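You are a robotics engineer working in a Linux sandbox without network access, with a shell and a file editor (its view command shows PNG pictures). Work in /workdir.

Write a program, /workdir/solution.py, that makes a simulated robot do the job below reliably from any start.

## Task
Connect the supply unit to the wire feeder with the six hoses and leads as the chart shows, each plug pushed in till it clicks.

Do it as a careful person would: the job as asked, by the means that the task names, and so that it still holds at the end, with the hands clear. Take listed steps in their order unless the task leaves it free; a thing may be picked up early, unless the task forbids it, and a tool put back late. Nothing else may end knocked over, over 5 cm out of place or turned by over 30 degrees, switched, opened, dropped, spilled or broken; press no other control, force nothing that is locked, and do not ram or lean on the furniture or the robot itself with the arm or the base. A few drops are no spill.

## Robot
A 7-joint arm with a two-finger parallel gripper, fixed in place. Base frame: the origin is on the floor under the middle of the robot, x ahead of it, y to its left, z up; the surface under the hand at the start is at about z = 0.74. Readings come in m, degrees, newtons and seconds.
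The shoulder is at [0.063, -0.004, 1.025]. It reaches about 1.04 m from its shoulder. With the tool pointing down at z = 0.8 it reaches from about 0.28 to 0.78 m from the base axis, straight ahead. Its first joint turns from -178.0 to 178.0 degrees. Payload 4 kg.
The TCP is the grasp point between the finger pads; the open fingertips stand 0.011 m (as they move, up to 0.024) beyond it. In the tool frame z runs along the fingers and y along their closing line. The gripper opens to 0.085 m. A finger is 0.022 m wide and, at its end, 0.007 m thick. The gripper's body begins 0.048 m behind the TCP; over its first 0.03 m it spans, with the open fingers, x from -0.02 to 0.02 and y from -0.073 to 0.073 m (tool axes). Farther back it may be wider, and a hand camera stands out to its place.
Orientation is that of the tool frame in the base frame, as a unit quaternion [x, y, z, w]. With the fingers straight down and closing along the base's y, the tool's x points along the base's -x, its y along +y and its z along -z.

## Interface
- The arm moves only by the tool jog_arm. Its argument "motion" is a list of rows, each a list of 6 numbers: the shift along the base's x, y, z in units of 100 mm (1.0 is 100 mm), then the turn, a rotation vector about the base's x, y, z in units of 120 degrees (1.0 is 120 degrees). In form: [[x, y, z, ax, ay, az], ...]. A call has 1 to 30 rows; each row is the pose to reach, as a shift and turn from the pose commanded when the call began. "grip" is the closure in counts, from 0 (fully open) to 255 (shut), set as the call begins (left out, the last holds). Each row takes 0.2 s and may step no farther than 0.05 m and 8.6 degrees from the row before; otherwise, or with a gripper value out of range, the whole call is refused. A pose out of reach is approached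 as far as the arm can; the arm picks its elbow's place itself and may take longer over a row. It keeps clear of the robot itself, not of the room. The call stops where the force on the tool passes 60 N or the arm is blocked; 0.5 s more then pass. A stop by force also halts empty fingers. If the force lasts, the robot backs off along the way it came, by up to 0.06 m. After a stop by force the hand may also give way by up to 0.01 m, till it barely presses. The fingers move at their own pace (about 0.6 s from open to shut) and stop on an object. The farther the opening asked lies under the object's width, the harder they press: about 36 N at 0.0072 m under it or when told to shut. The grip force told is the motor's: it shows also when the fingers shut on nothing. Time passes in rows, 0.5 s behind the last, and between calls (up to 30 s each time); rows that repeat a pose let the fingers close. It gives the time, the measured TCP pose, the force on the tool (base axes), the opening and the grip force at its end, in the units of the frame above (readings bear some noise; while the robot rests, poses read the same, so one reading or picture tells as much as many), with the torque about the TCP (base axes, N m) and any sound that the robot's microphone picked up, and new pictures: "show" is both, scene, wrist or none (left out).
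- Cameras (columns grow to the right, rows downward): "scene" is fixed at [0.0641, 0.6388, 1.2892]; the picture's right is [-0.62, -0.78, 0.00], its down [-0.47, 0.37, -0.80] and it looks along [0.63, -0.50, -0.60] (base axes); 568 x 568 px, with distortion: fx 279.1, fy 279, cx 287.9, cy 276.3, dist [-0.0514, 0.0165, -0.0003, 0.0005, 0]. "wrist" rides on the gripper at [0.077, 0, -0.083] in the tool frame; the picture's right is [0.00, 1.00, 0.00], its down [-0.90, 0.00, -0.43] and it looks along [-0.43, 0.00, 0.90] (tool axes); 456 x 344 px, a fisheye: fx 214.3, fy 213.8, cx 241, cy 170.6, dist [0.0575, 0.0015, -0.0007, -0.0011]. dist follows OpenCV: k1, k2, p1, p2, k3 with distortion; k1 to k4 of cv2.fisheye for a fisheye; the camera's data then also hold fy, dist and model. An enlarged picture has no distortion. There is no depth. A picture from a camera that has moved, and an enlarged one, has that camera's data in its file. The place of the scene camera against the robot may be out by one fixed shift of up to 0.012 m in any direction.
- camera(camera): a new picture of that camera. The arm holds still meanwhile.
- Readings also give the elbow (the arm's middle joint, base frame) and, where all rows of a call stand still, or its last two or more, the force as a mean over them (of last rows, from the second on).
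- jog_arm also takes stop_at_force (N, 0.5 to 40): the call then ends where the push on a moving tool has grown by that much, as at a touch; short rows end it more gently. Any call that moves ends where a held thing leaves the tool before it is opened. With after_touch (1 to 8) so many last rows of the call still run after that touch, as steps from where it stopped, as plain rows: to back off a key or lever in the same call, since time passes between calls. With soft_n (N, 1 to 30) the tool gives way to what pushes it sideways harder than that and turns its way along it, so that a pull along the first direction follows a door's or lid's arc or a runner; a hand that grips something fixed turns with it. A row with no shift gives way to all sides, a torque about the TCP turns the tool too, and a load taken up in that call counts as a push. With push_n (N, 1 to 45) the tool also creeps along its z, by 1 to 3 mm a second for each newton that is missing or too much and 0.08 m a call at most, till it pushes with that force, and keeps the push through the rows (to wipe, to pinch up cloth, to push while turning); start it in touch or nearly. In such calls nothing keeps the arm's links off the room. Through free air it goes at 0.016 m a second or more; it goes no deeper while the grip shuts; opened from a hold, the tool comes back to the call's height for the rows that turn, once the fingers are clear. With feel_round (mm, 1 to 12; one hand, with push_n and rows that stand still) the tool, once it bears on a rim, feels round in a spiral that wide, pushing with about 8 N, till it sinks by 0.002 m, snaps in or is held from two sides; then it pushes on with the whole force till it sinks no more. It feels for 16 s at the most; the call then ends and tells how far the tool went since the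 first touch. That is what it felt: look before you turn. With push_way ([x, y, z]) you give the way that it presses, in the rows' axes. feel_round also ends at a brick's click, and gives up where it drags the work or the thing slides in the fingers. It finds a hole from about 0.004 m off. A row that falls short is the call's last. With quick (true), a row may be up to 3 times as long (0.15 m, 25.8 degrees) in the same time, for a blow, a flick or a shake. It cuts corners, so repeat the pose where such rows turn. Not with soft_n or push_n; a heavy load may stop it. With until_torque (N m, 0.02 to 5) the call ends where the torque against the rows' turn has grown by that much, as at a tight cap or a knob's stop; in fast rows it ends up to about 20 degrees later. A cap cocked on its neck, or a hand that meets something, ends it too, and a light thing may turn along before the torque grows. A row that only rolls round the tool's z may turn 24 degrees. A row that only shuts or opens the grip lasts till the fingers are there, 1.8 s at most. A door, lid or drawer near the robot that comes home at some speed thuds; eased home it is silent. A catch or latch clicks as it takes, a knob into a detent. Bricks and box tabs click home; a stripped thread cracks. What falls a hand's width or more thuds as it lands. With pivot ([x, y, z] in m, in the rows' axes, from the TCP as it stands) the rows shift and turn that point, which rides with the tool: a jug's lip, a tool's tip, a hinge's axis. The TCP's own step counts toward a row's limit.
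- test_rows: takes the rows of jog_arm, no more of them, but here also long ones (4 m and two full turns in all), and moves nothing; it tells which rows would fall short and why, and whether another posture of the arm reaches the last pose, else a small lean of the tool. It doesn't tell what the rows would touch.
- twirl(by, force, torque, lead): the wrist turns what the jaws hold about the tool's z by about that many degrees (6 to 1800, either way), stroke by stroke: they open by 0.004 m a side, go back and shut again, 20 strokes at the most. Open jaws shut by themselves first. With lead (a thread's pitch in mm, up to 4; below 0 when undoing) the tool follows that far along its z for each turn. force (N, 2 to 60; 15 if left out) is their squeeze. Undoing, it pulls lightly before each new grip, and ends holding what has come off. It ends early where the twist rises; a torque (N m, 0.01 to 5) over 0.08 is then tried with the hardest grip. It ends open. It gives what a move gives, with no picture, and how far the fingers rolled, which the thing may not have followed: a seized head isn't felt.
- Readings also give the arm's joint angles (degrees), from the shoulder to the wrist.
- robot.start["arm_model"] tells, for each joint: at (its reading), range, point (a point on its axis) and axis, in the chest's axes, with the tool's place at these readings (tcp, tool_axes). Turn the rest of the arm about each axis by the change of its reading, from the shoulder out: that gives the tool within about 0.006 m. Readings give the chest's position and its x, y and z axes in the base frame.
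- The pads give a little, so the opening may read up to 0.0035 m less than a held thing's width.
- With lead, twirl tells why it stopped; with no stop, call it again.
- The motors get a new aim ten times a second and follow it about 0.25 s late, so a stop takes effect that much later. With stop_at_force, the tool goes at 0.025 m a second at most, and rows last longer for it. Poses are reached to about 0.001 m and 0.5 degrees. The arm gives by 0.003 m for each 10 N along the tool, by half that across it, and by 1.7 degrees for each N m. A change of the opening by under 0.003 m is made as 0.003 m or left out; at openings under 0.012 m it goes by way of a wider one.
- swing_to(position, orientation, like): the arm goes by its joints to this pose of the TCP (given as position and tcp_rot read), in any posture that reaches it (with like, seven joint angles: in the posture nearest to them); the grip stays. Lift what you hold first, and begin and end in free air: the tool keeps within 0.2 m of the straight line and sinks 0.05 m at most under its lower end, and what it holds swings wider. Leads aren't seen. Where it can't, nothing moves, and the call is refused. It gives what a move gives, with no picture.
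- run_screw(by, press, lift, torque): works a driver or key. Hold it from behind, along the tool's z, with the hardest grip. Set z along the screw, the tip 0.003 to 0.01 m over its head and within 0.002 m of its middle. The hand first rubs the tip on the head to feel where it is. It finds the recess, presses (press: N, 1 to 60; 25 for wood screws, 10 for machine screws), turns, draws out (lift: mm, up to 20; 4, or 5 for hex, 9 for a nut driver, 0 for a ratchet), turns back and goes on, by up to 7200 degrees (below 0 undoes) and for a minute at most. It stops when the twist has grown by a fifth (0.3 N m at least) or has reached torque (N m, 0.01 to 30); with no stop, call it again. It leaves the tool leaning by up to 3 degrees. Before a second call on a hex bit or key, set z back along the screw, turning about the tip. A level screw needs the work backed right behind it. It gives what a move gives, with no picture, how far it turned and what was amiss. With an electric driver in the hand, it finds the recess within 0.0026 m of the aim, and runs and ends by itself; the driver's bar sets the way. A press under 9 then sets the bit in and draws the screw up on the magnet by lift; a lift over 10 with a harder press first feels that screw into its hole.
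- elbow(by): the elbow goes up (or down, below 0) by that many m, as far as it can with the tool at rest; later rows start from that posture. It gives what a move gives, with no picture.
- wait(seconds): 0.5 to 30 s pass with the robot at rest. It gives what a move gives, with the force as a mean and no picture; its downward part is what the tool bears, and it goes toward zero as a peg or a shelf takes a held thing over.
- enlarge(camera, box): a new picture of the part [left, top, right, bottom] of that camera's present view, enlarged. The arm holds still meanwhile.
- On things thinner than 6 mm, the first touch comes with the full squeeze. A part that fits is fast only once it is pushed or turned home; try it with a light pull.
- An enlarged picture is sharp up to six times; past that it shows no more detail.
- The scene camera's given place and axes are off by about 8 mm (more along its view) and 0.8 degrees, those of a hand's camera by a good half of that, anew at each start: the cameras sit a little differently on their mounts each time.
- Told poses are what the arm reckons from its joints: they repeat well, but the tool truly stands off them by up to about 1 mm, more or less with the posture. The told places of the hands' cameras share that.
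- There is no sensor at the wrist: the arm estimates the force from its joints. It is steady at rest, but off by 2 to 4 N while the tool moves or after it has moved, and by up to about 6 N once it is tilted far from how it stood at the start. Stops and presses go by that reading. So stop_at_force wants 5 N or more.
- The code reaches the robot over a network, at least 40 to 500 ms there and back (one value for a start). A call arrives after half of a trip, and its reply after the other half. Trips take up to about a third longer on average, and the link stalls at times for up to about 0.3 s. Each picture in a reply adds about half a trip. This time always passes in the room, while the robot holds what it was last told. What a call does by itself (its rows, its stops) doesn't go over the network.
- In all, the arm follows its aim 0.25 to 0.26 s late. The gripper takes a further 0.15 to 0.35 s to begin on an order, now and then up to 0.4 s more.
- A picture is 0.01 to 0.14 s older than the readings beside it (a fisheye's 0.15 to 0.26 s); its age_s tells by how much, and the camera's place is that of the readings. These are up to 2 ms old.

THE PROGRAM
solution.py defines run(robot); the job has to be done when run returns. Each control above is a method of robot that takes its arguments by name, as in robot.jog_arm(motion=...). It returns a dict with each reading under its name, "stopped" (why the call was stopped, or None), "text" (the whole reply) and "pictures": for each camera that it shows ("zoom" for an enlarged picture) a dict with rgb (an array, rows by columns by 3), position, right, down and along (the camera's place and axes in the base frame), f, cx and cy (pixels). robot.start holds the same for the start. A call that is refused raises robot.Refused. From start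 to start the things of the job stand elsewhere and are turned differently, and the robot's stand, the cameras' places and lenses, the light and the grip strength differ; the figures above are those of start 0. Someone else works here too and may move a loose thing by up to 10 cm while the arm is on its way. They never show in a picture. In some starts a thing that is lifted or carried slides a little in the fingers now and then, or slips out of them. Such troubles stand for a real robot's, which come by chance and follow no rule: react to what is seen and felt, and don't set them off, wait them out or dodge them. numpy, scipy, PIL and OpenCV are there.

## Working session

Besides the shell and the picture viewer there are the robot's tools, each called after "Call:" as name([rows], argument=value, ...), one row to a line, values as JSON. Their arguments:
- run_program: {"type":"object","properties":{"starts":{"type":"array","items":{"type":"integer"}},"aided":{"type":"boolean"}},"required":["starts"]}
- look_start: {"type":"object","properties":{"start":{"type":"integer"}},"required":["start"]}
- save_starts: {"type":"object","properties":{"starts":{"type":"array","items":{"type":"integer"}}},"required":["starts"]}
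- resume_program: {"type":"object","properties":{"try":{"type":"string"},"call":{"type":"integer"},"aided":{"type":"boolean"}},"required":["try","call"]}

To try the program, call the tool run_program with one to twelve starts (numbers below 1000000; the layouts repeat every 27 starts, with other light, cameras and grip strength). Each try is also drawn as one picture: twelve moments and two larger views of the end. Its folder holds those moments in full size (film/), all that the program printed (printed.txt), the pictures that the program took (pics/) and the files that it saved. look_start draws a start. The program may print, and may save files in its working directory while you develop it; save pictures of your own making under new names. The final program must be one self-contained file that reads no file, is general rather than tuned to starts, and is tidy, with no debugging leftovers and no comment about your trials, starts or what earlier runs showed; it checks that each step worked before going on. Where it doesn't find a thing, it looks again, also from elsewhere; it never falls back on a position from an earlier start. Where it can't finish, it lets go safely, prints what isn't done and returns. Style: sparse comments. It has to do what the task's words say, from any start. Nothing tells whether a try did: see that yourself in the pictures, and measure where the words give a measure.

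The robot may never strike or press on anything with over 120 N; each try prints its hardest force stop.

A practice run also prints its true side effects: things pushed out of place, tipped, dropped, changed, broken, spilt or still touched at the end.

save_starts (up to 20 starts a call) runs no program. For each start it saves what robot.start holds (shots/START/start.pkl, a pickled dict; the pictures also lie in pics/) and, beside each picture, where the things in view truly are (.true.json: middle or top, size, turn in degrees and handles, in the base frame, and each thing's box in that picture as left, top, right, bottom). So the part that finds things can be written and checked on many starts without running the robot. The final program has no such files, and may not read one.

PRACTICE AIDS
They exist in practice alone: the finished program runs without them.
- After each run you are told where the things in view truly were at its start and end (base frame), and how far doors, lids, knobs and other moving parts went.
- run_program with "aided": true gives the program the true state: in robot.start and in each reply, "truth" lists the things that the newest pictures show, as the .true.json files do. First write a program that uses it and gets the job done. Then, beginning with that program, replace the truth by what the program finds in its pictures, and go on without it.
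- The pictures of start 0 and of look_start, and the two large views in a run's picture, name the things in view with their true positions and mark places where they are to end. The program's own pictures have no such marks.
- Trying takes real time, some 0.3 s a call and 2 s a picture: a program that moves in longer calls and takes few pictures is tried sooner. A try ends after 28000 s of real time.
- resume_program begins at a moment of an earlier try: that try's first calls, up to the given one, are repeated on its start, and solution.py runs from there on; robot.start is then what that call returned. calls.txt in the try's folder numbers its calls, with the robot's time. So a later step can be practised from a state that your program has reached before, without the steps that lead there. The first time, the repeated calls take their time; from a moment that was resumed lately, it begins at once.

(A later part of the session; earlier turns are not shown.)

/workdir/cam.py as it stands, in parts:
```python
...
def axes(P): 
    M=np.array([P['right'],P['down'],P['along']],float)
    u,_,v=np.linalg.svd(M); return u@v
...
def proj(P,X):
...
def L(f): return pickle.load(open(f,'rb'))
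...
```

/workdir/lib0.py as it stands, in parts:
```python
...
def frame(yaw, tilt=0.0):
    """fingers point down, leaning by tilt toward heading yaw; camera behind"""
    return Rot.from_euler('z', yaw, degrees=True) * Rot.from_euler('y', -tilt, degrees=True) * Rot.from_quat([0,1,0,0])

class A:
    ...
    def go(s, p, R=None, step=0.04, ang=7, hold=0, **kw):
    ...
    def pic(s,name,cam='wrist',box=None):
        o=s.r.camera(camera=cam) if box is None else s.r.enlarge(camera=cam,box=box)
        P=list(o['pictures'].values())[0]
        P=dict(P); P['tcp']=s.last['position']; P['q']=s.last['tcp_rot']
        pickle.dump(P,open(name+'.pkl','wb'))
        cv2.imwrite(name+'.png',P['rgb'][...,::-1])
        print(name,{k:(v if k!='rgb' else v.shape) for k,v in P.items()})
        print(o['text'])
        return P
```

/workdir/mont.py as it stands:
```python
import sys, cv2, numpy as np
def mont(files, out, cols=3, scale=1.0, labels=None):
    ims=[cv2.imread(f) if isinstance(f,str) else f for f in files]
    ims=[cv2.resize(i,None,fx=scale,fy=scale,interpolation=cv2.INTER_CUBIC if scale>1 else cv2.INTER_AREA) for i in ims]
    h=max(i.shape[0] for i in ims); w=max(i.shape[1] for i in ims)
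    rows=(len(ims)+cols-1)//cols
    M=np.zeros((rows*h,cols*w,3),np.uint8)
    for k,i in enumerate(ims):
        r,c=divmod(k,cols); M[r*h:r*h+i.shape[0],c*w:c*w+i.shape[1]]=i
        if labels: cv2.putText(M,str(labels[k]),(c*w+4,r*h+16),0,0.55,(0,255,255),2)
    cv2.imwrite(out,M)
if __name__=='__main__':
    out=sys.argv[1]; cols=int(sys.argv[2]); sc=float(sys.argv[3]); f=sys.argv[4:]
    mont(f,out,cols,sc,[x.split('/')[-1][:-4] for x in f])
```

```bash
cd /workdir
cat >> lib0.py <<'E'
    def flip(s):
        q=list(s.last['joint angles']); q[4]=150; q[5]=-abs(q[5]); q[6]=q[6]-180*np.sign(q[6])
        s.last=s.r.swing_to(position=[0.42,0.1,1.1],orientation=[0,1,0,0],like=[float(x) for x in q])
    def jog(s,rows,**kw):
        s.last=s.r.jog_arm(motion=[[float(x) for x in r] for r in rows],**kw); l=s.last
        print('jog',np.round(rows[-1],4),kw,'->',l['position'],l['tcp_rot'],'F',l['contact_force'],'T',l['wrist_torque'],'w',l['grip_width'],l['grip_force'],l['stopped'],l['time_s'],[x for x in l['text'].split('\n') if x.split(':')[0] not in ('time_s','position','tcp_rot','contact_force','wrist_torque','grip_width','grip_force','joint angles','elbow','chest position','chest axes',"joints allow a turn about the tool's z of")])
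        return l
E
sed -i "s/^        print(name,{k.*$//; s/^        print(o\['text'\])$//" lib0.py
cat lib0.py > solution.py; cat >> solution.py <<'E'
Z=[0]*6
def run(robot):
    a=A(robot); a.flip()
    for i,(p,R) in enumerate([([0.52,0.13,0.93],frame(0,15)),([0.50,0.13,0.90],frame(40,10)),([0.56,0.32,0.86],frame(0,10)),([0.56,0.38,0.90],frame(-40,15)),([0.52,0.13,0.90],frame(-40,10)),([0.56,-0.02,0.86],frame(0,10)),([0.56,-0.06,0.89],frame(35,20)),([0.58,0.1,0.86],frame(0,30))]):
        a.go(p,R,hold=1); a.pic(f'c{i}')
        a.jog([Z]); 
    a.go([0.5,0.44,0.85],frame(90,10))
    for d in [0.005,0.005,0.005,-0.005,-0.005,-0.005]:
        a.jog([[d,d,d,0,0,0]])
    for g in [100,150,170,180,190,200,210,255,160]:
        a.jog([Z],grip=g)
    R=frame(90,10); z=R.apply([0,0,1])
    tip=np.array([0.505,0.449-0.004,0.7435])
    a.go(tip-z*0.023+[0,0,0.04],R,hold=1); a.pic('g0'); a.pic('g0z',box=[171,120,311,260])
    a.go(tip-z*0.023,R,hold=1); a.pic('g1'); a.pic('g1z',box=[171,120,311,260])
    a.jog([Z],grip=255); a.pic('g2z',box=[171,120,311,260])
    a.go(a.p+[0,0,0.05],R,hold=1); a.pic('g3'); a.pic('g3z',box=[171,120,311,260])
    a.go([0.575,0.438,0.797],frame(0,10),hold=1); a.pic('g4'); a.pic('g4z',box=[171,120,311,260])
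    a.pic('g5','scene',box=[170,220,310,360])
E
```

```text
(no output)
```

Call:
run_program(starts=[0], aided=true)

```text
start 0: the program ran to its end; ended at 68 s after 56 calls; force stops 0; side effects: hp plug black a is still touched; picture: runs/006_start0/film.png
truly, at the start (base frame, m): black current lead middle [0.505, 0.15, 0.745]; black plug middle [0.505, 0.449, 0.751], turned 3.0 degrees; black plug middle [0.505, -0.149, 0.751], turned 3.0 degrees; blue coolant hose middle [0.407, 0.274, 0.745]; blue plug middle [0.424, 0.571, 0.749], turned 176.0 degrees; blue plug middle [0.442, -0.018, 0.749], turned 14.0 degrees; red coolant hose middle [0.604, 0.076, 0.744]; red plug middle [0.617, 0.373, 0.749], turned 0.0 degrees; red plug middle [0.59, -0.222, 0.749], turned 0.0 degrees; green gas hose middle [0.393, 0.047, 0.746]; green plug middle [0.388, 0.344, 0.749], turned -109.0 degrees; green plug middle [0.378, -0.25, 0.749], turned -1.0 degrees; grey control lead middle [0.563, 0.177, 0.744]; grey plug middle [0.576, 0.473, 0.749], turned -1.0 degrees; grey plug middle [0.55, -0.12, 0.749], turned -1.0 degrees; yellow sensing lead middle [0.48, 0.049, 0.744]
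truly, at the end (base frame, m): black current lead middle [0.473, 0.225, 0.753]; black plug middle [0.583, 0.438, 0.78], turned 96.0 degrees; black plug middle [0.497, -0.066, 0.751], turned -171.0 degrees; blue coolant hose middle [0.407, 0.274, 0.745]; blue plug middle [0.424, 0.571, 0.749], turned 176.0 degrees; blue plug middle [0.442, -0.018, 0.749], turned 14.0 degrees; red coolant hose middle [0.604, 0.076, 0.744]; red plug middle [0.617, 0.373, 0.749], turned 0.0 degrees; red plug middle [0.59, -0.222, 0.749], turned 0.0 degrees; green gas hose middle [0.393, 0.047, 0.746]; green plug middle [0.388, 0.344, 0.749], turned -109.0 degrees; green plug middle [0.378, -0.25, 0.749], turned -1.0 degrees; grey control lead middle [0.563, 0.177, 0.744]; grey plug middle [0.576, 0.473, 0.749], turned -1.0 degrees; grey plug middle [0.55, -0.12, 0.749], turned -1.0 degrees; yellow sensing lead middle [0.48, 0.049, 0.744]
 0.705, 0.062, 0.062] F [0.1, 0.3, -0.8] T [-0.09, -0.01, -0.06] w 0.0521 0.0 None 49.3 ['mean force: [0.12, 0.35, -0.76]']
jog [0 0 0 0 0 0] {'grip': 150} -> [0.5008, 0.4397, 0.8495] [-0.704, 0.705, 0.062, 0.062] F [0.2, 0.3, -0.7] T [-0.1, 0.02, -0.06] w 0.0353 0.1 None 50.4 ['mean force: [0.11, 0.34, -0.74]']
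jog [0 0 0 0 0 0] {'grip': 170} -> [0.5008, 0.4397, 0.8495] [-0.704, 0.705, 0.062, 0.062] F [0.0, 0.3, -0.7] T [-0.1, -0.01, -0.07] w 0.0281 0.0 None 51.4 ['mean force: [0.1, 0.34, -0.73]']
jog [0 0 0 0 0 0] {'grip': 180} -> [0.5008, 0.4397, 0.8495] [-0.704, 0.705, 0.062, 0.062] F [0.1, 0.4, -0.9] T [-0.11, -0.01, -0.06] w 0.0251 0.0 None 52.7 ['mean force: [0.12, 0.33, -0.75]']
jog [0 0 0 0 0 0] {'grip': 190} -> [0.5008, 0.4397, 0.8495] [-0.704, 0.705, 0.062, 0.062] F [0.0, 0.4, -0.7] T [-0.1, 0.01, -0.08] w 0.0213 0.1 None 54.0 ['mean force: [0.1, 0.31, -0.74]']
jog [0 0 0 0 0 0] {'grip': 200} -> [0.5001, 0.4402, 0.8494] [-0.704, 0.705, 0.062, 0.062] F [-1.0, -0.7, -0.5] T [0.05, -0.12, -0.04] w 0.0182 0.0 None 55.2 ['mean force: [-0.72, -0.42, -0.67]']
jog [0 0 0 0 0 0] {'grip': 210} -> [0.5003, 0.44, 0.8494] [-0.704, 0.705, 0.061, 0.062] F [-0.6, -1.7, 0.2] T [0.15, -0.09, -0.07] w 0.0152 0.1 None 56.5 ['mean force: [-0.84, -1.52, 0.04]']
jog [0 0 0 0 0 0] {'grip': 255} -> [0.5003, 0.44, 0.8494] [-0.704, 0.705, 0.061, 0.062] F [-0.7, -1.8, 0.3] T [0.17, -0.08, -0.06] w 0.0 26.6 None 57.8 ['mean force: [-0.62, -1.74, 0.25]']
jog [0 0 0 0 0 0] {'grip': 160} -> [0.5003, 0.44, 0.8494] [-0.704, 0.705, 0.061, 0.062] F [-0.7, -1.7, 0.2] T [0.14, -0.1, -0.05] w 0.0319 0.1 None 59.1 ['mean force: [-0.64, -1.74, 0.25]']
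go [0.505  0.441  0.8062] -> [0.5046, 0.4406, 0.8057] F [-1.7, -1.8, -0.4] T [0.11, -0.21, 0.0] w 0.0319 0.3 None [49.1, 52.0, 16.1, 72.9, 154.1, -52.7, 65.5] 60.3
go [0.505  0.441  0.7662] -> [0.5056, 0.4411, 0.7668] F [-0.6, 0.2, -0.4] T [-0.11, -0.07, -0.01] w 0.0319 0.1 None [48.7, 55.3, 15.2, 73.8, 152.7, -48.6, 67.0] 61.5
jog [0 0 0 0 0 0] {'grip': 255} -> [0.5055, 0.4412, 0.7671] [0.704, -0.704, -0.062, -0.061] F [-0.7, 0.1, -0.3] T [-0.1, -0.09, -0.02] w 0.0217 35.8 None 62.9 ['mean force: [-0.72, 0.07, -0.38]']
go [0.5055 0.4412 0.8171] -> [0.5057, 0.441, 0.817] F [-1.0, -1.4, -1.8] T [0.07, 0.01, 0.1] w 0.0217 35.5 None [49.4, 51.1, 16.8, 72.7, 153.9, -53.5, 65.5] 64.2
go [0.575 0.438 0.797] -> [0.5747, 0.4378, 0.7962] F [0.7, -0.4, 0.1] T [-0.08, 0.21, 0.01] w 0.0217 35.6 None [61.7, 63.7, 45.8, 60.4, 141.3, -61.9, -21.9] 67.8
```

```bash
cd /workdir; R=runs/006_start0; cut -c1-150 $R/printed.txt | head -24; python3 mont.py v/a.png 4 0.9 $R/c?.png; python3 mont.py v/b.png 4 0.9 $R/g*.png
```

```text
go [0.52 0.13 0.93] -> [0.5197, 0.1295, 0.9301] F [-0.4, 0.0, 0.6] T [-0.06, 0.01, -0.12] w 0.0851 0.1 None [50.1, 24.3, 42.8, 107.4, 160.1, -40.6, 1.
jog [0 0 0 0 0 0] {} -> [0.5197, 0.1295, 0.9302] [0.004, 0.991, -0.001, 0.133] F [-0.5, -0.1, 0.5] T [-0.03, -0.01, -0.13] w 0.0851 0.0 None 19.5 ['me
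go [0.5  0.13 0.9 ] -> [0.5003, 0.1305, 0.9004] F [-0.3, 1.0, 0.6] T [-0.28, 0.11, -0.11] w 0.0851 0.1 None [31.7, 24.9, 25.0, 107.3, 157.5, -43.2, 46
jog [0 0 0 0 0 0] {} -> [0.5004, 0.1307, 0.9005] [-0.342, 0.936, 0.029, 0.083] F [-0.3, 1.0, 0.6] T [-0.3, 0.1, -0.11] w 0.0851 0.1 None 22.3 ['mean f
go [0.56 0.32 0.86] -> [0.56, 0.3201, 0.859] F [-2.8, 1.1, 1.3] T [-0.18, -0.41, -0.14] w 0.0851 0.0 None [56.6, 47.0, 39.1, 80.9, 151.4, -53.7, -13.5
jog [0 0 0 0 0 0] {} -> [0.56, 0.3199, 0.8599] [-0.002, 0.996, 0.001, 0.084] F [-3.0, 1.3, 1.5] T [-0.22, -0.46, -0.17] w 0.0851 0.1 None 25.2 ['mean 
go [0.56 0.38 0.9 ] -> [0.5597, 0.3801, 0.8996] F [-1.9, 0.5, 1.0] T [-0.07, -0.01, 0.17] w 0.0851 0.1 None [66.5, 56.8, 55.1, 60.9, 149.7, -74.2, -63
jog [0 0 0 0 0 0] {} -> [0.5598, 0.3801, 0.8996] [0.341, 0.931, -0.046, 0.123] F [-2.1, 0.5, 1.2] T [-0.05, -0.04, 0.17] w 0.0851 0.1 None 28.1 ['mean
go [0.52 0.13 0.9 ] -> [0.5194, 0.1301, 0.9001] F [-0.6, 0.0, 0.9] T [-0.06, -0.05, -0.03] w 0.0851 0.1 None [56.9, 36.7, 55.3, 100.6, 152.2, -52.2, -
jog [0 0 0 0 0 0] {} -> [0.5194, 0.1302, 0.9001] [0.339, 0.936, -0.031, 0.085] F [-0.6, -0.1, 0.9] T [-0.06, -0.05, -0.03] w 0.0851 0.0 None 31.1 ['me
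go [ 0.56 -0.02  0.86] -> [0.5603, -0.0207, 0.8598] F [-0.5, -0.1, 0.3] T [-0.08, 0.01, -0.01] w 0.0851 0.1 None [19.5, 34.4, 33.3, 103.1, 149.3, -40.
jog [0 0 0 0 0 0] {} -> [0.5602, -0.0203, 0.86] [0.001, 0.996, 0.002, 0.087] F [-0.6, -0.1, 0.3] T [-0.1, 0.0, -0.04] w 0.0851 0.2 None 34.0 ['mean fo
go [ 0.56 -0.06  0.89] -> [0.5606, -0.06, 0.8902] F [-0.9, -0.2, -1.1] T [-0.16, -0.14, -0.19] w 0.0851 0.1 None [-7.1, 28.5, 12.8, 104.7, 145.2, -40.
jog [0 0 0 0 0 0] {} -> [0.5605, -0.06, 0.8902] [-0.294, 0.94, 0.05, 0.164] F [-1.1, -0.3, -1.2] T [-0.14, -0.17, -0.19] w 0.0851 0.0 None 36.9 ['mean
go [0.58 0.1  0.86] -> [0.5799, 0.1, 0.8602] F [-1.5, -1.0, -0.4] T [-0.15, -0.16, -0.28] w 0.0851 0.1 None [32.9, 30.6, 24.4, 118.3, 128.0, -6.0, 36.
jog [0 0 0 0 0 0] {} -> [0.5797, 0.1003, 0.8604] [-0.003, 0.965, 0.0, 0.26] F [-2.4, -0.3, -0.7] T [-0.22, -0.3, -0.28] w 0.0851 0.1 None 39.8 ['mean 
go [0.5  0.44 0.85] -> [0.4997, 0.4396, 0.8487] F [-1.3, 0.5, -0.1] T [-0.08, -0.16, -0.1] w 0.0851 0.1 None [50.1, 48.3, 17.2, 71.9, 155.8, -57.2, 63
jog [0.005 0.005 0.005 0.    0.    0.   ] {} -> [0.5005, 0.4404, 0.8494] [-0.704, 0.705, 0.062, 0.062] F [-1.5, -0.9, -1.1] T [0.04, -0.2, -0.11] w 0.
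jog [0.005 0.005 0.005 0.    0.    0.   ] {} -> [0.5013, 0.4411, 0.8502] [-0.704, 0.705, 0.062, 0.062] F [-1.2, 0.8, -1.2] T [-0.2, -0.12, -0.06] w 0.
jog [0.005 0.005 0.005 0.    0.    0.   ] {} -> [0.5019, 0.4409, 0.8511] [-0.704, 0.705, 0.062, 0.062] F [-2.1, -0.4, -0.8] T [-0.1, -0.28, -0.05] w 0
jog [-0.005 -0.005 -0.005  0.     0.     0.   ] {} -> [0.5014, 0.4411, 0.851] [-0.704, 0.705, 0.062, 0.063] F [-1.0, 0.0, -0.4] T [-0.12, -0.14, -0.02
jog [-0.005 -0.005 -0.005  0.     0.     0.   ] {} -> [0.5016, 0.4403, 0.8503] [-0.704, 0.705, 0.062, 0.062] F [-0.4, -0.5, -1.0] T [-0.04, -0.01, -0.
jog [-0.005 -0.005 -0.005  0.     0.     0.   ] {} -> [0.5008, 0.4397, 0.8494] [-0.704, 0.705, 0.062, 0.062] F [0.0, 0.4, -0.6] T [-0.1, -0.01, -0.07]
jog [0 0 0 0 0 0] {'grip': 100} -> [0.5008, 0.4397, 0.8495] [-0.704, 0.705, 0.062, 0.062] F [0.1, 0.3, -0.8] T [-0.09, -0.01, -0.06] w 0.0521 0.0 None
```

View /workdir/v/a.png

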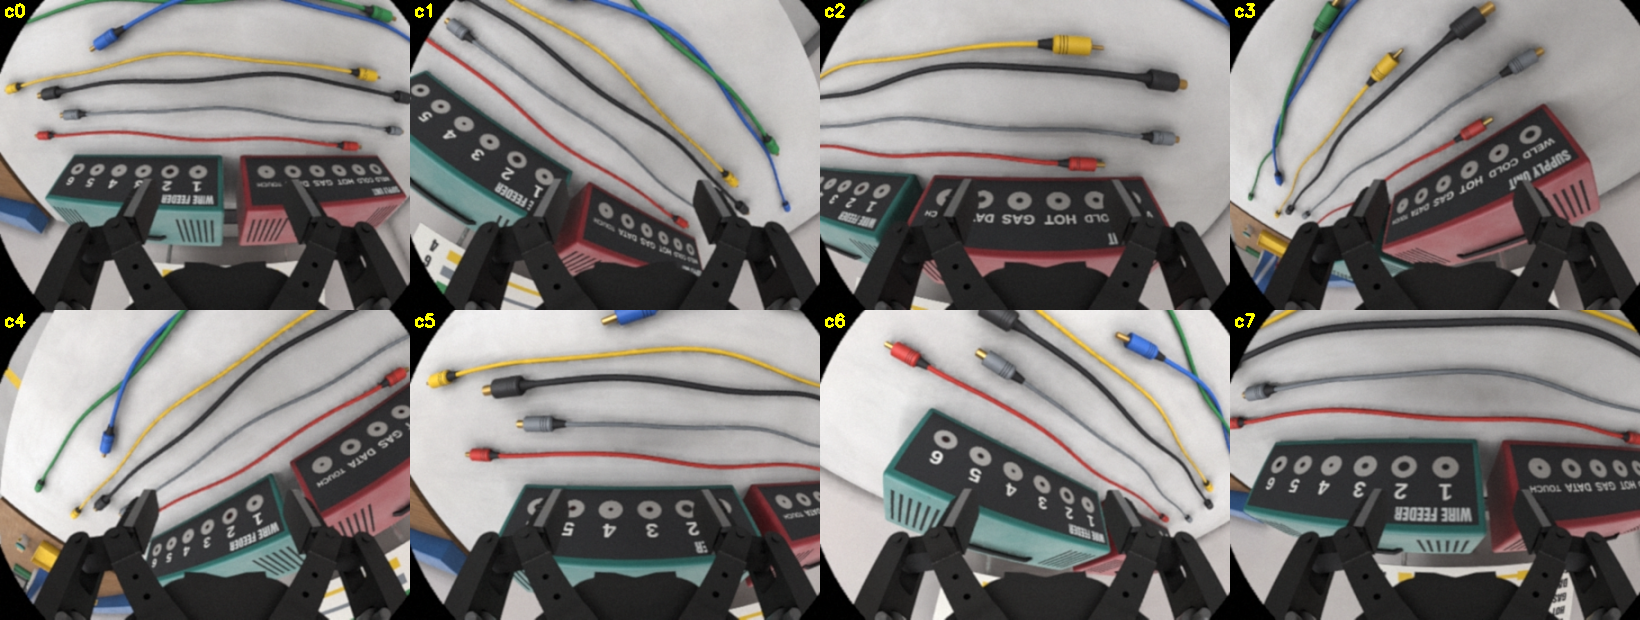

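View /workdir/v/b.png

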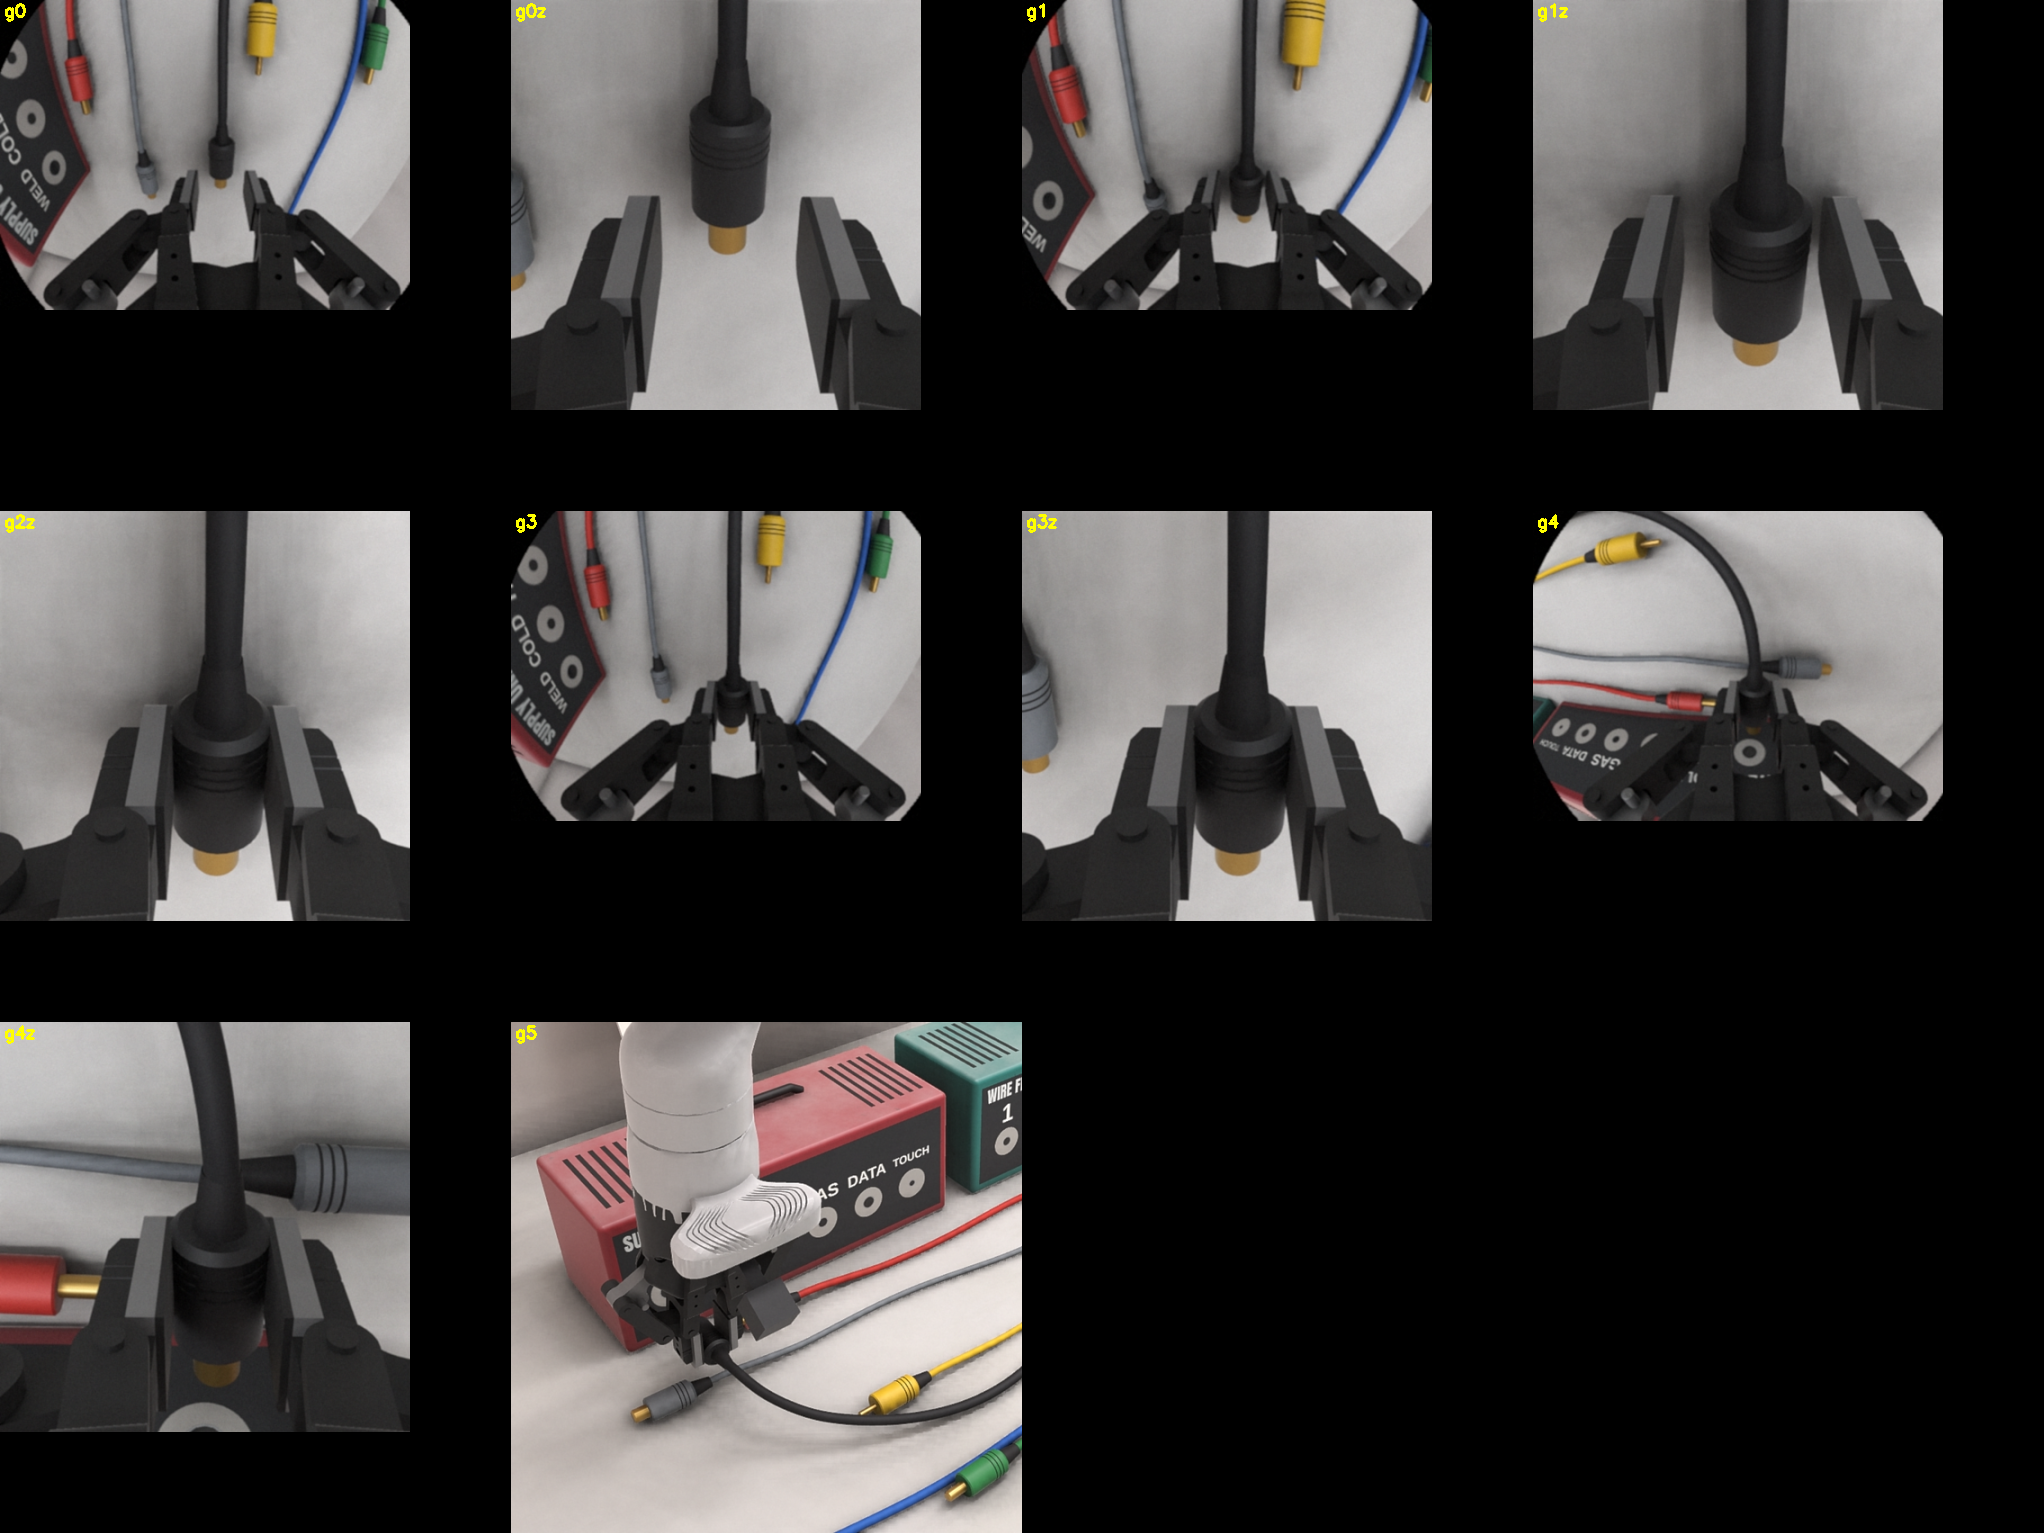

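```bash
cd /workdir; cat > ba0.py <<'E'
from cam import *
from scipy.spatial.transform import Rotation as Rot
from scipy.optimize import least_squares
from scipy.ndimage import map_coordinates
def corr(P,c):
    Q=dict(P); M=axes(P); Q['position']=np.array(P['position'])+c[:3]@M
    M2=Rot.from_rotvec(c[3:6]).as_matrix().T@M
    Q['right'],Q['down'],Q['along']=M2; return Q
def disc(P,X,n):
    ey=np.array([-n[1],n[0],0]); ez=np.array([0,0,1.])
    g=P['rgb'].astype(float).mean(2)
    X=np.array(X)
    u=np.arange(-50,51)*0.0005; U,V=np.meshgrid(u,u)
    q=proj(P,X+U.reshape(-1,1)*ey+V.reshape(-1,1)*ez)
    if q.min()<0 or q[:,0].max()>455 or q[:,1].max()>g.shape[0]-1: return None
    im=map_coordinates(g,[q[:,1],q[:,0]],order=1).reshape(U.shape).astype(np.float32)
    r=np.hypot(U,V)[16:-16,16:-16]; T=((r<0.014)&(r>0.004)).astype(np.float32)
    s=cv2.matchTemplate(im,T,cv2.TM_CCOEFF_NORMED); _,m,_,l=cv2.minMaxLoc(s)
    if m<0.7: return None
    X=X+(l[0]-16)*0.0005*ey+(l[1]-16)*0.0005*ez
    a=np.arange(48)*2*np.pi/48; rr=np.linspace(0.0100,0.018,41)
    D=np.cos(a)[:,None]*ey+np.sin(a)[:,None]*ez
    for it in range(2):
        q=proj(P,(X+D[:,None,:]*rr[None,:,None]).reshape(-1,3))
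        pr=map_coordinates(g,[q[:,1],q[:,0]],order=1).reshape(48,-1)
        hi=np.median(pr[:,:4]); lo=np.median(pr[:,-6:])
        e=rr[0]+np.clip((pr-lo)/(hi-lo),0,1)[:,:-3].sum(1)*0.0002-0.0001
        A=np.c_[np.cos(a),np.sin(a),np.ones(48)]
        w=np.ones(48)
        for k in range(4):
            x=np.linalg.lstsq(A*w[:,None],e*w,rcond=None)[0]; res=e-A@x; w=1/np.sqrt(1+(res/0.0002)**2)
        X=X+x[0]*ey+x[1]*ez
    return proj(P,X)[0],x[2],np.sqrt(np.mean(res**2)),m
def sock(x,b,k):
    cx,cy,yaw,z=x[6+4*b:10+4*b]
    return np.array([cx,cy,z])+(2.5-k)*x[14]*np.array([-np.sin(yaw),np.cos(yaw),0]), np.array([np.cos(yaw),np.sin(yaw),0])
if __name__=='__main__':
    R='runs/006_start0/'
    Ps=[L(R+f'c{i}.pkl') for i in range(8)]
    x=np.r_[np.zeros(6),0.649,0.323,0,0.778,0.646,-0.017,0,0.778,0.046]
    for it in range(3):
        obs=[]
        for i,P in enumerate(Ps):
            Q=corr(P,x)
            for b in range(2):
                for k in range(6):
                    X,n=sock(x,b,k); d=disc(Q,X,n)
                    if d and d[2]<0.0004: obs.append((i,b,k,*d))
        def f(x):
            Q=[corr(P,x) for P in Ps]
            return np.concatenate([proj(Q[o[0]],sock(x,o[1],o[2])[0])[0]-o[3] for o in obs])
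        r=least_squares(f,x,x_scale=0.001); x=r.x
        print(len(obs),np.std(r.fun),np.round(x,5))
    print(np.round(np.sqrt(np.diag(np.linalg.inv(r.jac.T@r.jac)))*np.std(r.fun),5))
    e=r.fun.reshape(-1,2)
    for i in range(8):
        m=[j for j,o in enumerate(obs) if o[0]==i]
        print(i,len(m),np.round(e[m].mean(0),2),np.round(e[m].std(0),2),np.round(np.mean([obs[j][4] for j in m]),5))
    np.save('x0.npy',x)
E
python3 ba0.py
```

```text
61 0.1851595137823432 [-2.9300e-03  4.3800e-03 -6.3200e-03  2.4000e-04  3.3700e-03 -6.8900e-03
  6.4367e-01  3.2052e-01  7.1000e-04  7.8463e-01  6.4407e-01 -1.9470e-02
 -1.3600e-03  7.8424e-01  4.6030e-02]
61 0.18467670551358695 [-2.9200e-03  4.3800e-03 -6.3300e-03  2.0000e-04  3.3500e-03 -6.9000e-03
  6.4367e-01  3.2054e-01  7.0000e-04  7.8464e-01  6.4406e-01 -1.9460e-02
 -1.3500e-03  7.8426e-01  4.6030e-02]
61 0.18467059684221335 [-2.9200e-03  4.3800e-03 -6.3300e-03  2.0000e-04  3.3500e-03 -6.9000e-03
  6.4367e-01  3.2054e-01  7.0000e-04  7.8464e-01  6.4406e-01 -1.9460e-02
 -1.3500e-03  7.8426e-01  4.6030e-02]
[1.9e-04 3.1e-04 2.5e-04 5.7e-04 5.5e-04 3.2e-04 1.2e-04 1.2e-04 8.8e-04
 3.5e-04 1.1e-04 1.1e-04 8.4e-04 3.3e-04 3.0e-05]
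0 12 [-0.13 -0.04] [0.07 0.09] 0.01415
1 10 [0.18 0.03] [0.12 0.07] 0.01414
2 5 [ 0.1  -0.26] [0.17 0.06] 0.01419
3 6 [-0.06  0.26] [0.07 0.04] 0.01417
4 9 [ 0.23 -0.11] [0.12 0.12] 0.01415
5 3 [-0.17  0.08] [0.15 0.08] 0.01417
6 6 [-0.04  0.3 ] [0.09 0.07] 0.01419
7 10 [-0.15 -0.16] [0.09 0.09] 0.01418
```

```bash
cd /workdir
cat lib0.py > solution.py; cat >> solution.py <<'E'
Z=[0]*6
def run(robot):
    a=A(robot)
    a.go([0.595,0.4356,0.8007],frame(0,10),hold=1); a.pic('h0z',box=[171,150,311,290])
    for k in range(13):
        a.jog([[0.02,0,0,0,0,0]]*3)
        if k in (3,): a.pic(f'h{k}z',box=[171,150,311,290])
        if a.last['contact_force'][0]<-30: break
    a.pic('h20z',box=[171,150,311,290])
    a.pic('h21','scene',box=[170,220,310,360])
    for k in range(4):
        a.jog([[-0.02,0,0,0,0,0]]*3)
        if a.last['contact_force'][0]>6: break
    a.jog([[0.01,0,0,0,0,0]]*3)
    a.jog([Z],grip=160)
    a.go(a.p+[-0.01,0,0.06]); a.pic('h22'); a.pic('h23','scene',box=[170,220,310,360])
E
```

```text
(no output)
```

Call:
resume_program(try="runs/006_start0", call=56, aided=true)

```text
start 0: the program ran to its end; ended at 93 s after 27 calls; force stops 0; side effects: none; picture: runs/007_start0/film.png
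truly, at the start (base frame, m): black current lead middle [0.505, 0.15, 0.745]; black plug middle [0.505, 0.449, 0.751], turned 3.0 degrees; black plug middle [0.505, -0.149, 0.751], turned 3.0 degrees; blue coolant hose middle [0.407, 0.274, 0.745]; blue plug middle [0.424, 0.571, 0.749], turned 176.0 degrees; blue plug middle [0.442, -0.018, 0.749], turned 14.0 degrees; red coolant hose middle [0.604, 0.076, 0.744]; red plug middle [0.617, 0.373, 0.749], turned 0.0 degrees; red plug middle [0.59, -0.222, 0.749], turned 0.0 degrees; green gas hose middle [0.393, 0.047, 0.746]; green plug middle [0.388, 0.344, 0.749], turned -109.0 degrees; green plug middle [0.378, -0.25, 0.749], turned -1.0 degrees; grey control lead middle [0.563, 0.177, 0.744]; grey plug middle [0.576, 0.473, 0.749], turned -1.0 degrees; grey plug middle [0.55, -0.12, 0.749], turned -1.0 degrees; yellow sensing lead middle [0.48, 0.049, 0.744]
truly, at the end (base frame, m): black current lead middle [0.49, 0.228, 0.757]; black plug middle [0.624, 0.435, 0.784], turned 50.0 degrees; black plug middle [0.497, -0.062, 0.751], turned -171.0 degrees; blue coolant hose middle [0.407, 0.274, 0.745]; blue plug middle [0.424, 0.571, 0.749], turned 176.0 degrees; blue plug middle [0.442, -0.018, 0.749], turned 14.0 degrees; red coolant hose middle [0.604, 0.076, 0.744]; red plug middle [0.617, 0.373, 0.749], turned 0.0 degrees; red plug middle [0.59, -0.222, 0.749], turned 0.0 degrees; green gas hose middle [0.393, 0.047, 0.746]; green plug middle [0.388, 0.344, 0.749], turned -109.0 degrees; green plug middle [0.378, -0.25, 0.749], turned -1.0 degrees; grey control lead middle [0.563, 0.177, 0.744]; grey plug middle [0.576, 0.473, 0.749], turned -1.0 degrees; grey plug middle [0.55, -0.12, 0.749], turned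 -1.0 degrees; yellow sensing lead middle [0.48, 0.049, 0.744]
015] [0.003, 0.997, 0.001, 0.083] F [-6.4, -2.5, 2.0] T [-0.15, -0.16, 0.06] w 0.0217 35.6 None 78.8 ['mean force: [-6.48, -2.55, 2.13]']
jog [0.02 0.   0.   0.   0.   0.  ] {} -> [0.6123, 0.4357, 0.8013] [0.003, 0.996, 0.001, 0.084] F [-2.7, -0.8, 0.8] T [-0.35, 0.18, 0.01] w 0.0217 35.8 None 80.0 ['mean force: [-3.85, -1.39, 0.97]']
jog [0.02 0.   0.   0.   0.   0.  ] {} -> [0.6131, 0.4357, 0.8014] [0.003, 0.997, 0.001, 0.083] F [-4.1, -0.6, 1.8] T [-0.51, 0.3, -0.05] w 0.0217 35.4 None 81.2 ['mean force: [-4.13, -0.56, 1.83]']
jog [0.02 0.   0.   0.   0.   0.  ] {} -> [0.6137, 0.4358, 0.8015] [0.003, 0.997, 0.001, 0.082] F [-6.6, -0.8, 2.6] T [-0.49, 0.34, -0.08] w 0.0217 36.3 None 82.4 ['mean force: [-6.33, -0.86, 2.53]']
jog [0.02 0.   0.   0.   0.   0.  ] {} -> [0.6144, 0.4359, 0.8018] [0.005, 0.997, 0.0, 0.08] F [-8.9, -2.5, 2.2] T [-0.43, 0.41, -0.1] w 0.0217 35.5 None 83.5 ['mean force: [-8.58, -2.41, 2.24]']
jog [0.02 0.   0.   0.   0.   0.  ] {} -> [0.6151, 0.4357, 0.8017] [0.005, 0.997, 0.0, 0.079] F [-11.6, -3.7, 1.5] T [-0.32, 0.26, -0.09] w 0.0217 36.1 None 84.7 ['mean force: [-11.65, -3.59, 1.57]']
jog [-0.02  0.    0.    0.    0.    0.  ] {} -> [0.6151, 0.4357, 0.8016] [0.005, 0.997, 0.0, 0.08] F [-9.0, -3.4, 0.8] T [-0.33, 0.25, -0.08] w 0.0217 36.1 None 86.2 ['mean force: [-9.2, -3.23, 0.91]']
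jog [-0.02  0.    0.    0.    0.    0.  ] {} -> [0.615, 0.4355, 0.8015] [0.003, 0.997, 0.001, 0.083] F [-4.3, -1.5, -0.4] T [-0.2, 0.19, 0.01] w 0.0217 35.6 None 87.3 ['mean force: [-4.93, -1.57, -0.18]']
jog [-0.02  0.    0.    0.    0.    0.  ] {} -> [0.615, 0.4355, 0.8013] [0.003, 0.996, 0.001, 0.085] F [-0.3, -1.0, -1.5] T [-0.09, 0.19, 0.07] w 0.0217 35.6 None 88.5 ['mean force: [-0.57, -0.99, -1.25]']
jog [-0.02  0.    0.    0.    0.    0.  ] {} -> [0.6148, 0.4353, 0.8012] [0.002, 0.996, 0.002, 0.086] F [3.6, -0.5, -1.5] T [0.02, 0.28, 0.11] w 0.0217 36.2 None 89.7 ['mean force: [3.37, -0.12, -1.52]']
jog [0.01 0.   0.   0.   0.   0.  ] {} -> [0.6148, 0.4354, 0.8012] [0.003, 0.996, 0.001, 0.086] F [2.9, -2.1, -0.6] T [-0.02, 0.25, 0.04] w 0.0217 35.9 None 90.9 ['mean force: [2.53, -1.88, -0.73]']
jog [0 0 0 0 0 0] {'grip': 160} -> [0.614, 0.4363, 0.8015] [0.003, 0.996, 0.001, 0.086] F [0.4, 0.4, -1.7] T [-0.19, 0.14, 0.0] w 0.0312 0.0 None 92.0 ['mean force: [1.24, -0.71, -0.59]']
go [0.604  0.4363 0.8615] -> [0.6042, 0.4359, 0.8608] F [0.5, -0.8, 0.4] T [0.02, 0.13, -0.07] w 0.0312 0.1 None [57.1, 61.6, 45.9, 49.9, 144.1, -71.5, -24.6] 93.2
```

```bash
cd /workdir; R=runs/007_start0; cut -c1-230 $R/printed.txt | head -16; python3 mont.py v/b.png 3 1 $R/h*.png
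```

```text
go [0.595  0.4356 0.8007] -> [0.5951, 0.4355, 0.8007] F [-2.1, -0.1, -1.8] T [-0.22, -0.26, -0.06] w 0.0217 36.0 None [59.0, 64.9, 45.8, 55.8, 141.0, -64.4, -22.4] 69.2
jog [0.02 0.   0.   0.   0.   0.  ] {} -> [0.5971, 0.4354, 0.8011] [0.003, 0.996, 0.001, 0.085] F [-1.3, -0.7, -1.8] T [-0.13, -0.09, -0.01] w 0.0217 36.0 None 70.5 ['mean force: [-1.47, -0.79, -1.68]']
jog [0.02 0.   0.   0.   0.   0.  ] {} -> [0.5992, 0.436, 0.8012] [0.003, 0.996, 0.001, 0.085] F [-1.4, -1.1, 0.5] T [-0.11, 0.0, -0.08] w 0.0217 35.9 None 71.7 ['mean force: [-1.39, -0.9, 0.46]']
jog [0.02 0.   0.   0.   0.   0.  ] {} -> [0.6013, 0.4354, 0.8009] [0.003, 0.996, 0.001, 0.085] F [-0.6, -1.1, -1.4] T [-0.1, 0.08, 0.0] w 0.0217 35.9 None 72.8 ['mean force: [-0.5, -1.09, -1.46]']
jog [0.02 0.   0.   0.   0.   0.  ] {} -> [0.603, 0.4355, 0.8011] [0.003, 0.996, 0.001, 0.085] F [-1.8, -0.3, -0.3] T [-0.17, -0.12, 0.0] w 0.0217 35.9 None 74.0 ['mean force: [-1.71, -0.35, -0.42]']
jog [0.02 0.   0.   0.   0.   0.  ] {} -> [0.6055, 0.4359, 0.8011] [0.003, 0.996, 0.001, 0.085] F [-1.9, -2.2, 0.6] T [-0.05, -0.03, 0.02] w 0.0217 35.8 None 75.3 ['mean force: [-2.22, -2.09, 0.59]']
jog [0.02 0.   0.   0.   0.   0.  ] {} -> [0.6056, 0.436, 0.8012] [0.003, 0.997, 0.001, 0.083] F [-3.5, -2.7, 2.2] T [-0.1, 0.09, -0.01] w 0.0217 36.0 None 76.5 ['mean force: [-3.48, -2.66, 2.16]']
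jog [0.02 0.   0.   0.   0.   0.  ] {} -> [0.6085, 0.4356, 0.8014] [0.003, 0.996, 0.002, 0.084] F [-3.8, -2.0, 2.3] T [-0.1, -0.02, 0.12] w 0.0217 35.5 None 77.7 ['mean force: [-4.08, -1.89, 2.4]']
jog [0.02 0.   0.   0.   0.   0.  ] {} -> [0.6091, 0.4357, 0.8015] [0.003, 0.997, 0.001, 0.083] F [-6.4, -2.5, 2.0] T [-0.15, -0.16, 0.06] w 0.0217 35.6 None 78.8 ['mean force: [-6.48, -2.55, 2.13]']
jog [0.02 0.   0.   0.   0.   0.  ] {} -> [0.6123, 0.4357, 0.8013] [0.003, 0.996, 0.001, 0.084] F [-2.7, -0.8, 0.8] T [-0.35, 0.18, 0.01] w 0.0217 35.8 None 80.0 ['mean force: [-3.85, -1.39, 0.97]']
jog [0.02 0.   0.   0.   0.   0.  ] {} -> [0.6131, 0.4357, 0.8014] [0.003, 0.997, 0.001, 0.083] F [-4.1, -0.6, 1.8] T [-0.51, 0.3, -0.05] w 0.0217 35.4 None 81.2 ['mean force: [-4.13, -0.56, 1.83]']
jog [0.02 0.   0.   0.   0.   0.  ] {} -> [0.6137, 0.4358, 0.8015] [0.003, 0.997, 0.001, 0.082] F [-6.6, -0.8, 2.6] T [-0.49, 0.34, -0.08] w 0.0217 36.3 None 82.4 ['mean force: [-6.33, -0.86, 2.53]']
jog [0.02 0.   0.   0.   0.   0.  ] {} -> [0.6144, 0.4359, 0.8018] [0.005, 0.997, 0.0, 0.08] F [-8.9, -2.5, 2.2] T [-0.43, 0.41, -0.1] w 0.0217 35.5 None 83.5 ['mean force: [-8.58, -2.41, 2.24]']
jog [0.02 0.   0.   0.   0.   0.  ] {} -> [0.6151, 0.4357, 0.8017] [0.005, 0.997, 0.0, 0.079] F [-11.6, -3.7, 1.5] T [-0.32, 0.26, -0.09] w 0.0217 36.1 None 84.7 ['mean force: [-11.65, -3.59, 1.57]']
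jog [-0.02  0.    0.    0.    0.    0.  ] {} -> [0.6151, 0.4357, 0.8016] [0.005, 0.997, 0.0, 0.08] F [-9.0, -3.4, 0.8] T [-0.33, 0.25, -0.08] w 0.0217 36.1 None 86.2 ['mean force: [-9.2, -3.23, 0.91]']
jog [-0.02  0.    0.    0.    0.    0.  ] {} -> [0.615, 0.4355, 0.8015] [0.003, 0.997, 0.001, 0.083] F [-4.3, -1.5, -0.4] T [-0.2, 0.19, 0.01] w 0.0217 35.6 None 87.3 ['mean force: [-4.93, -1.57, -0.18]']
```

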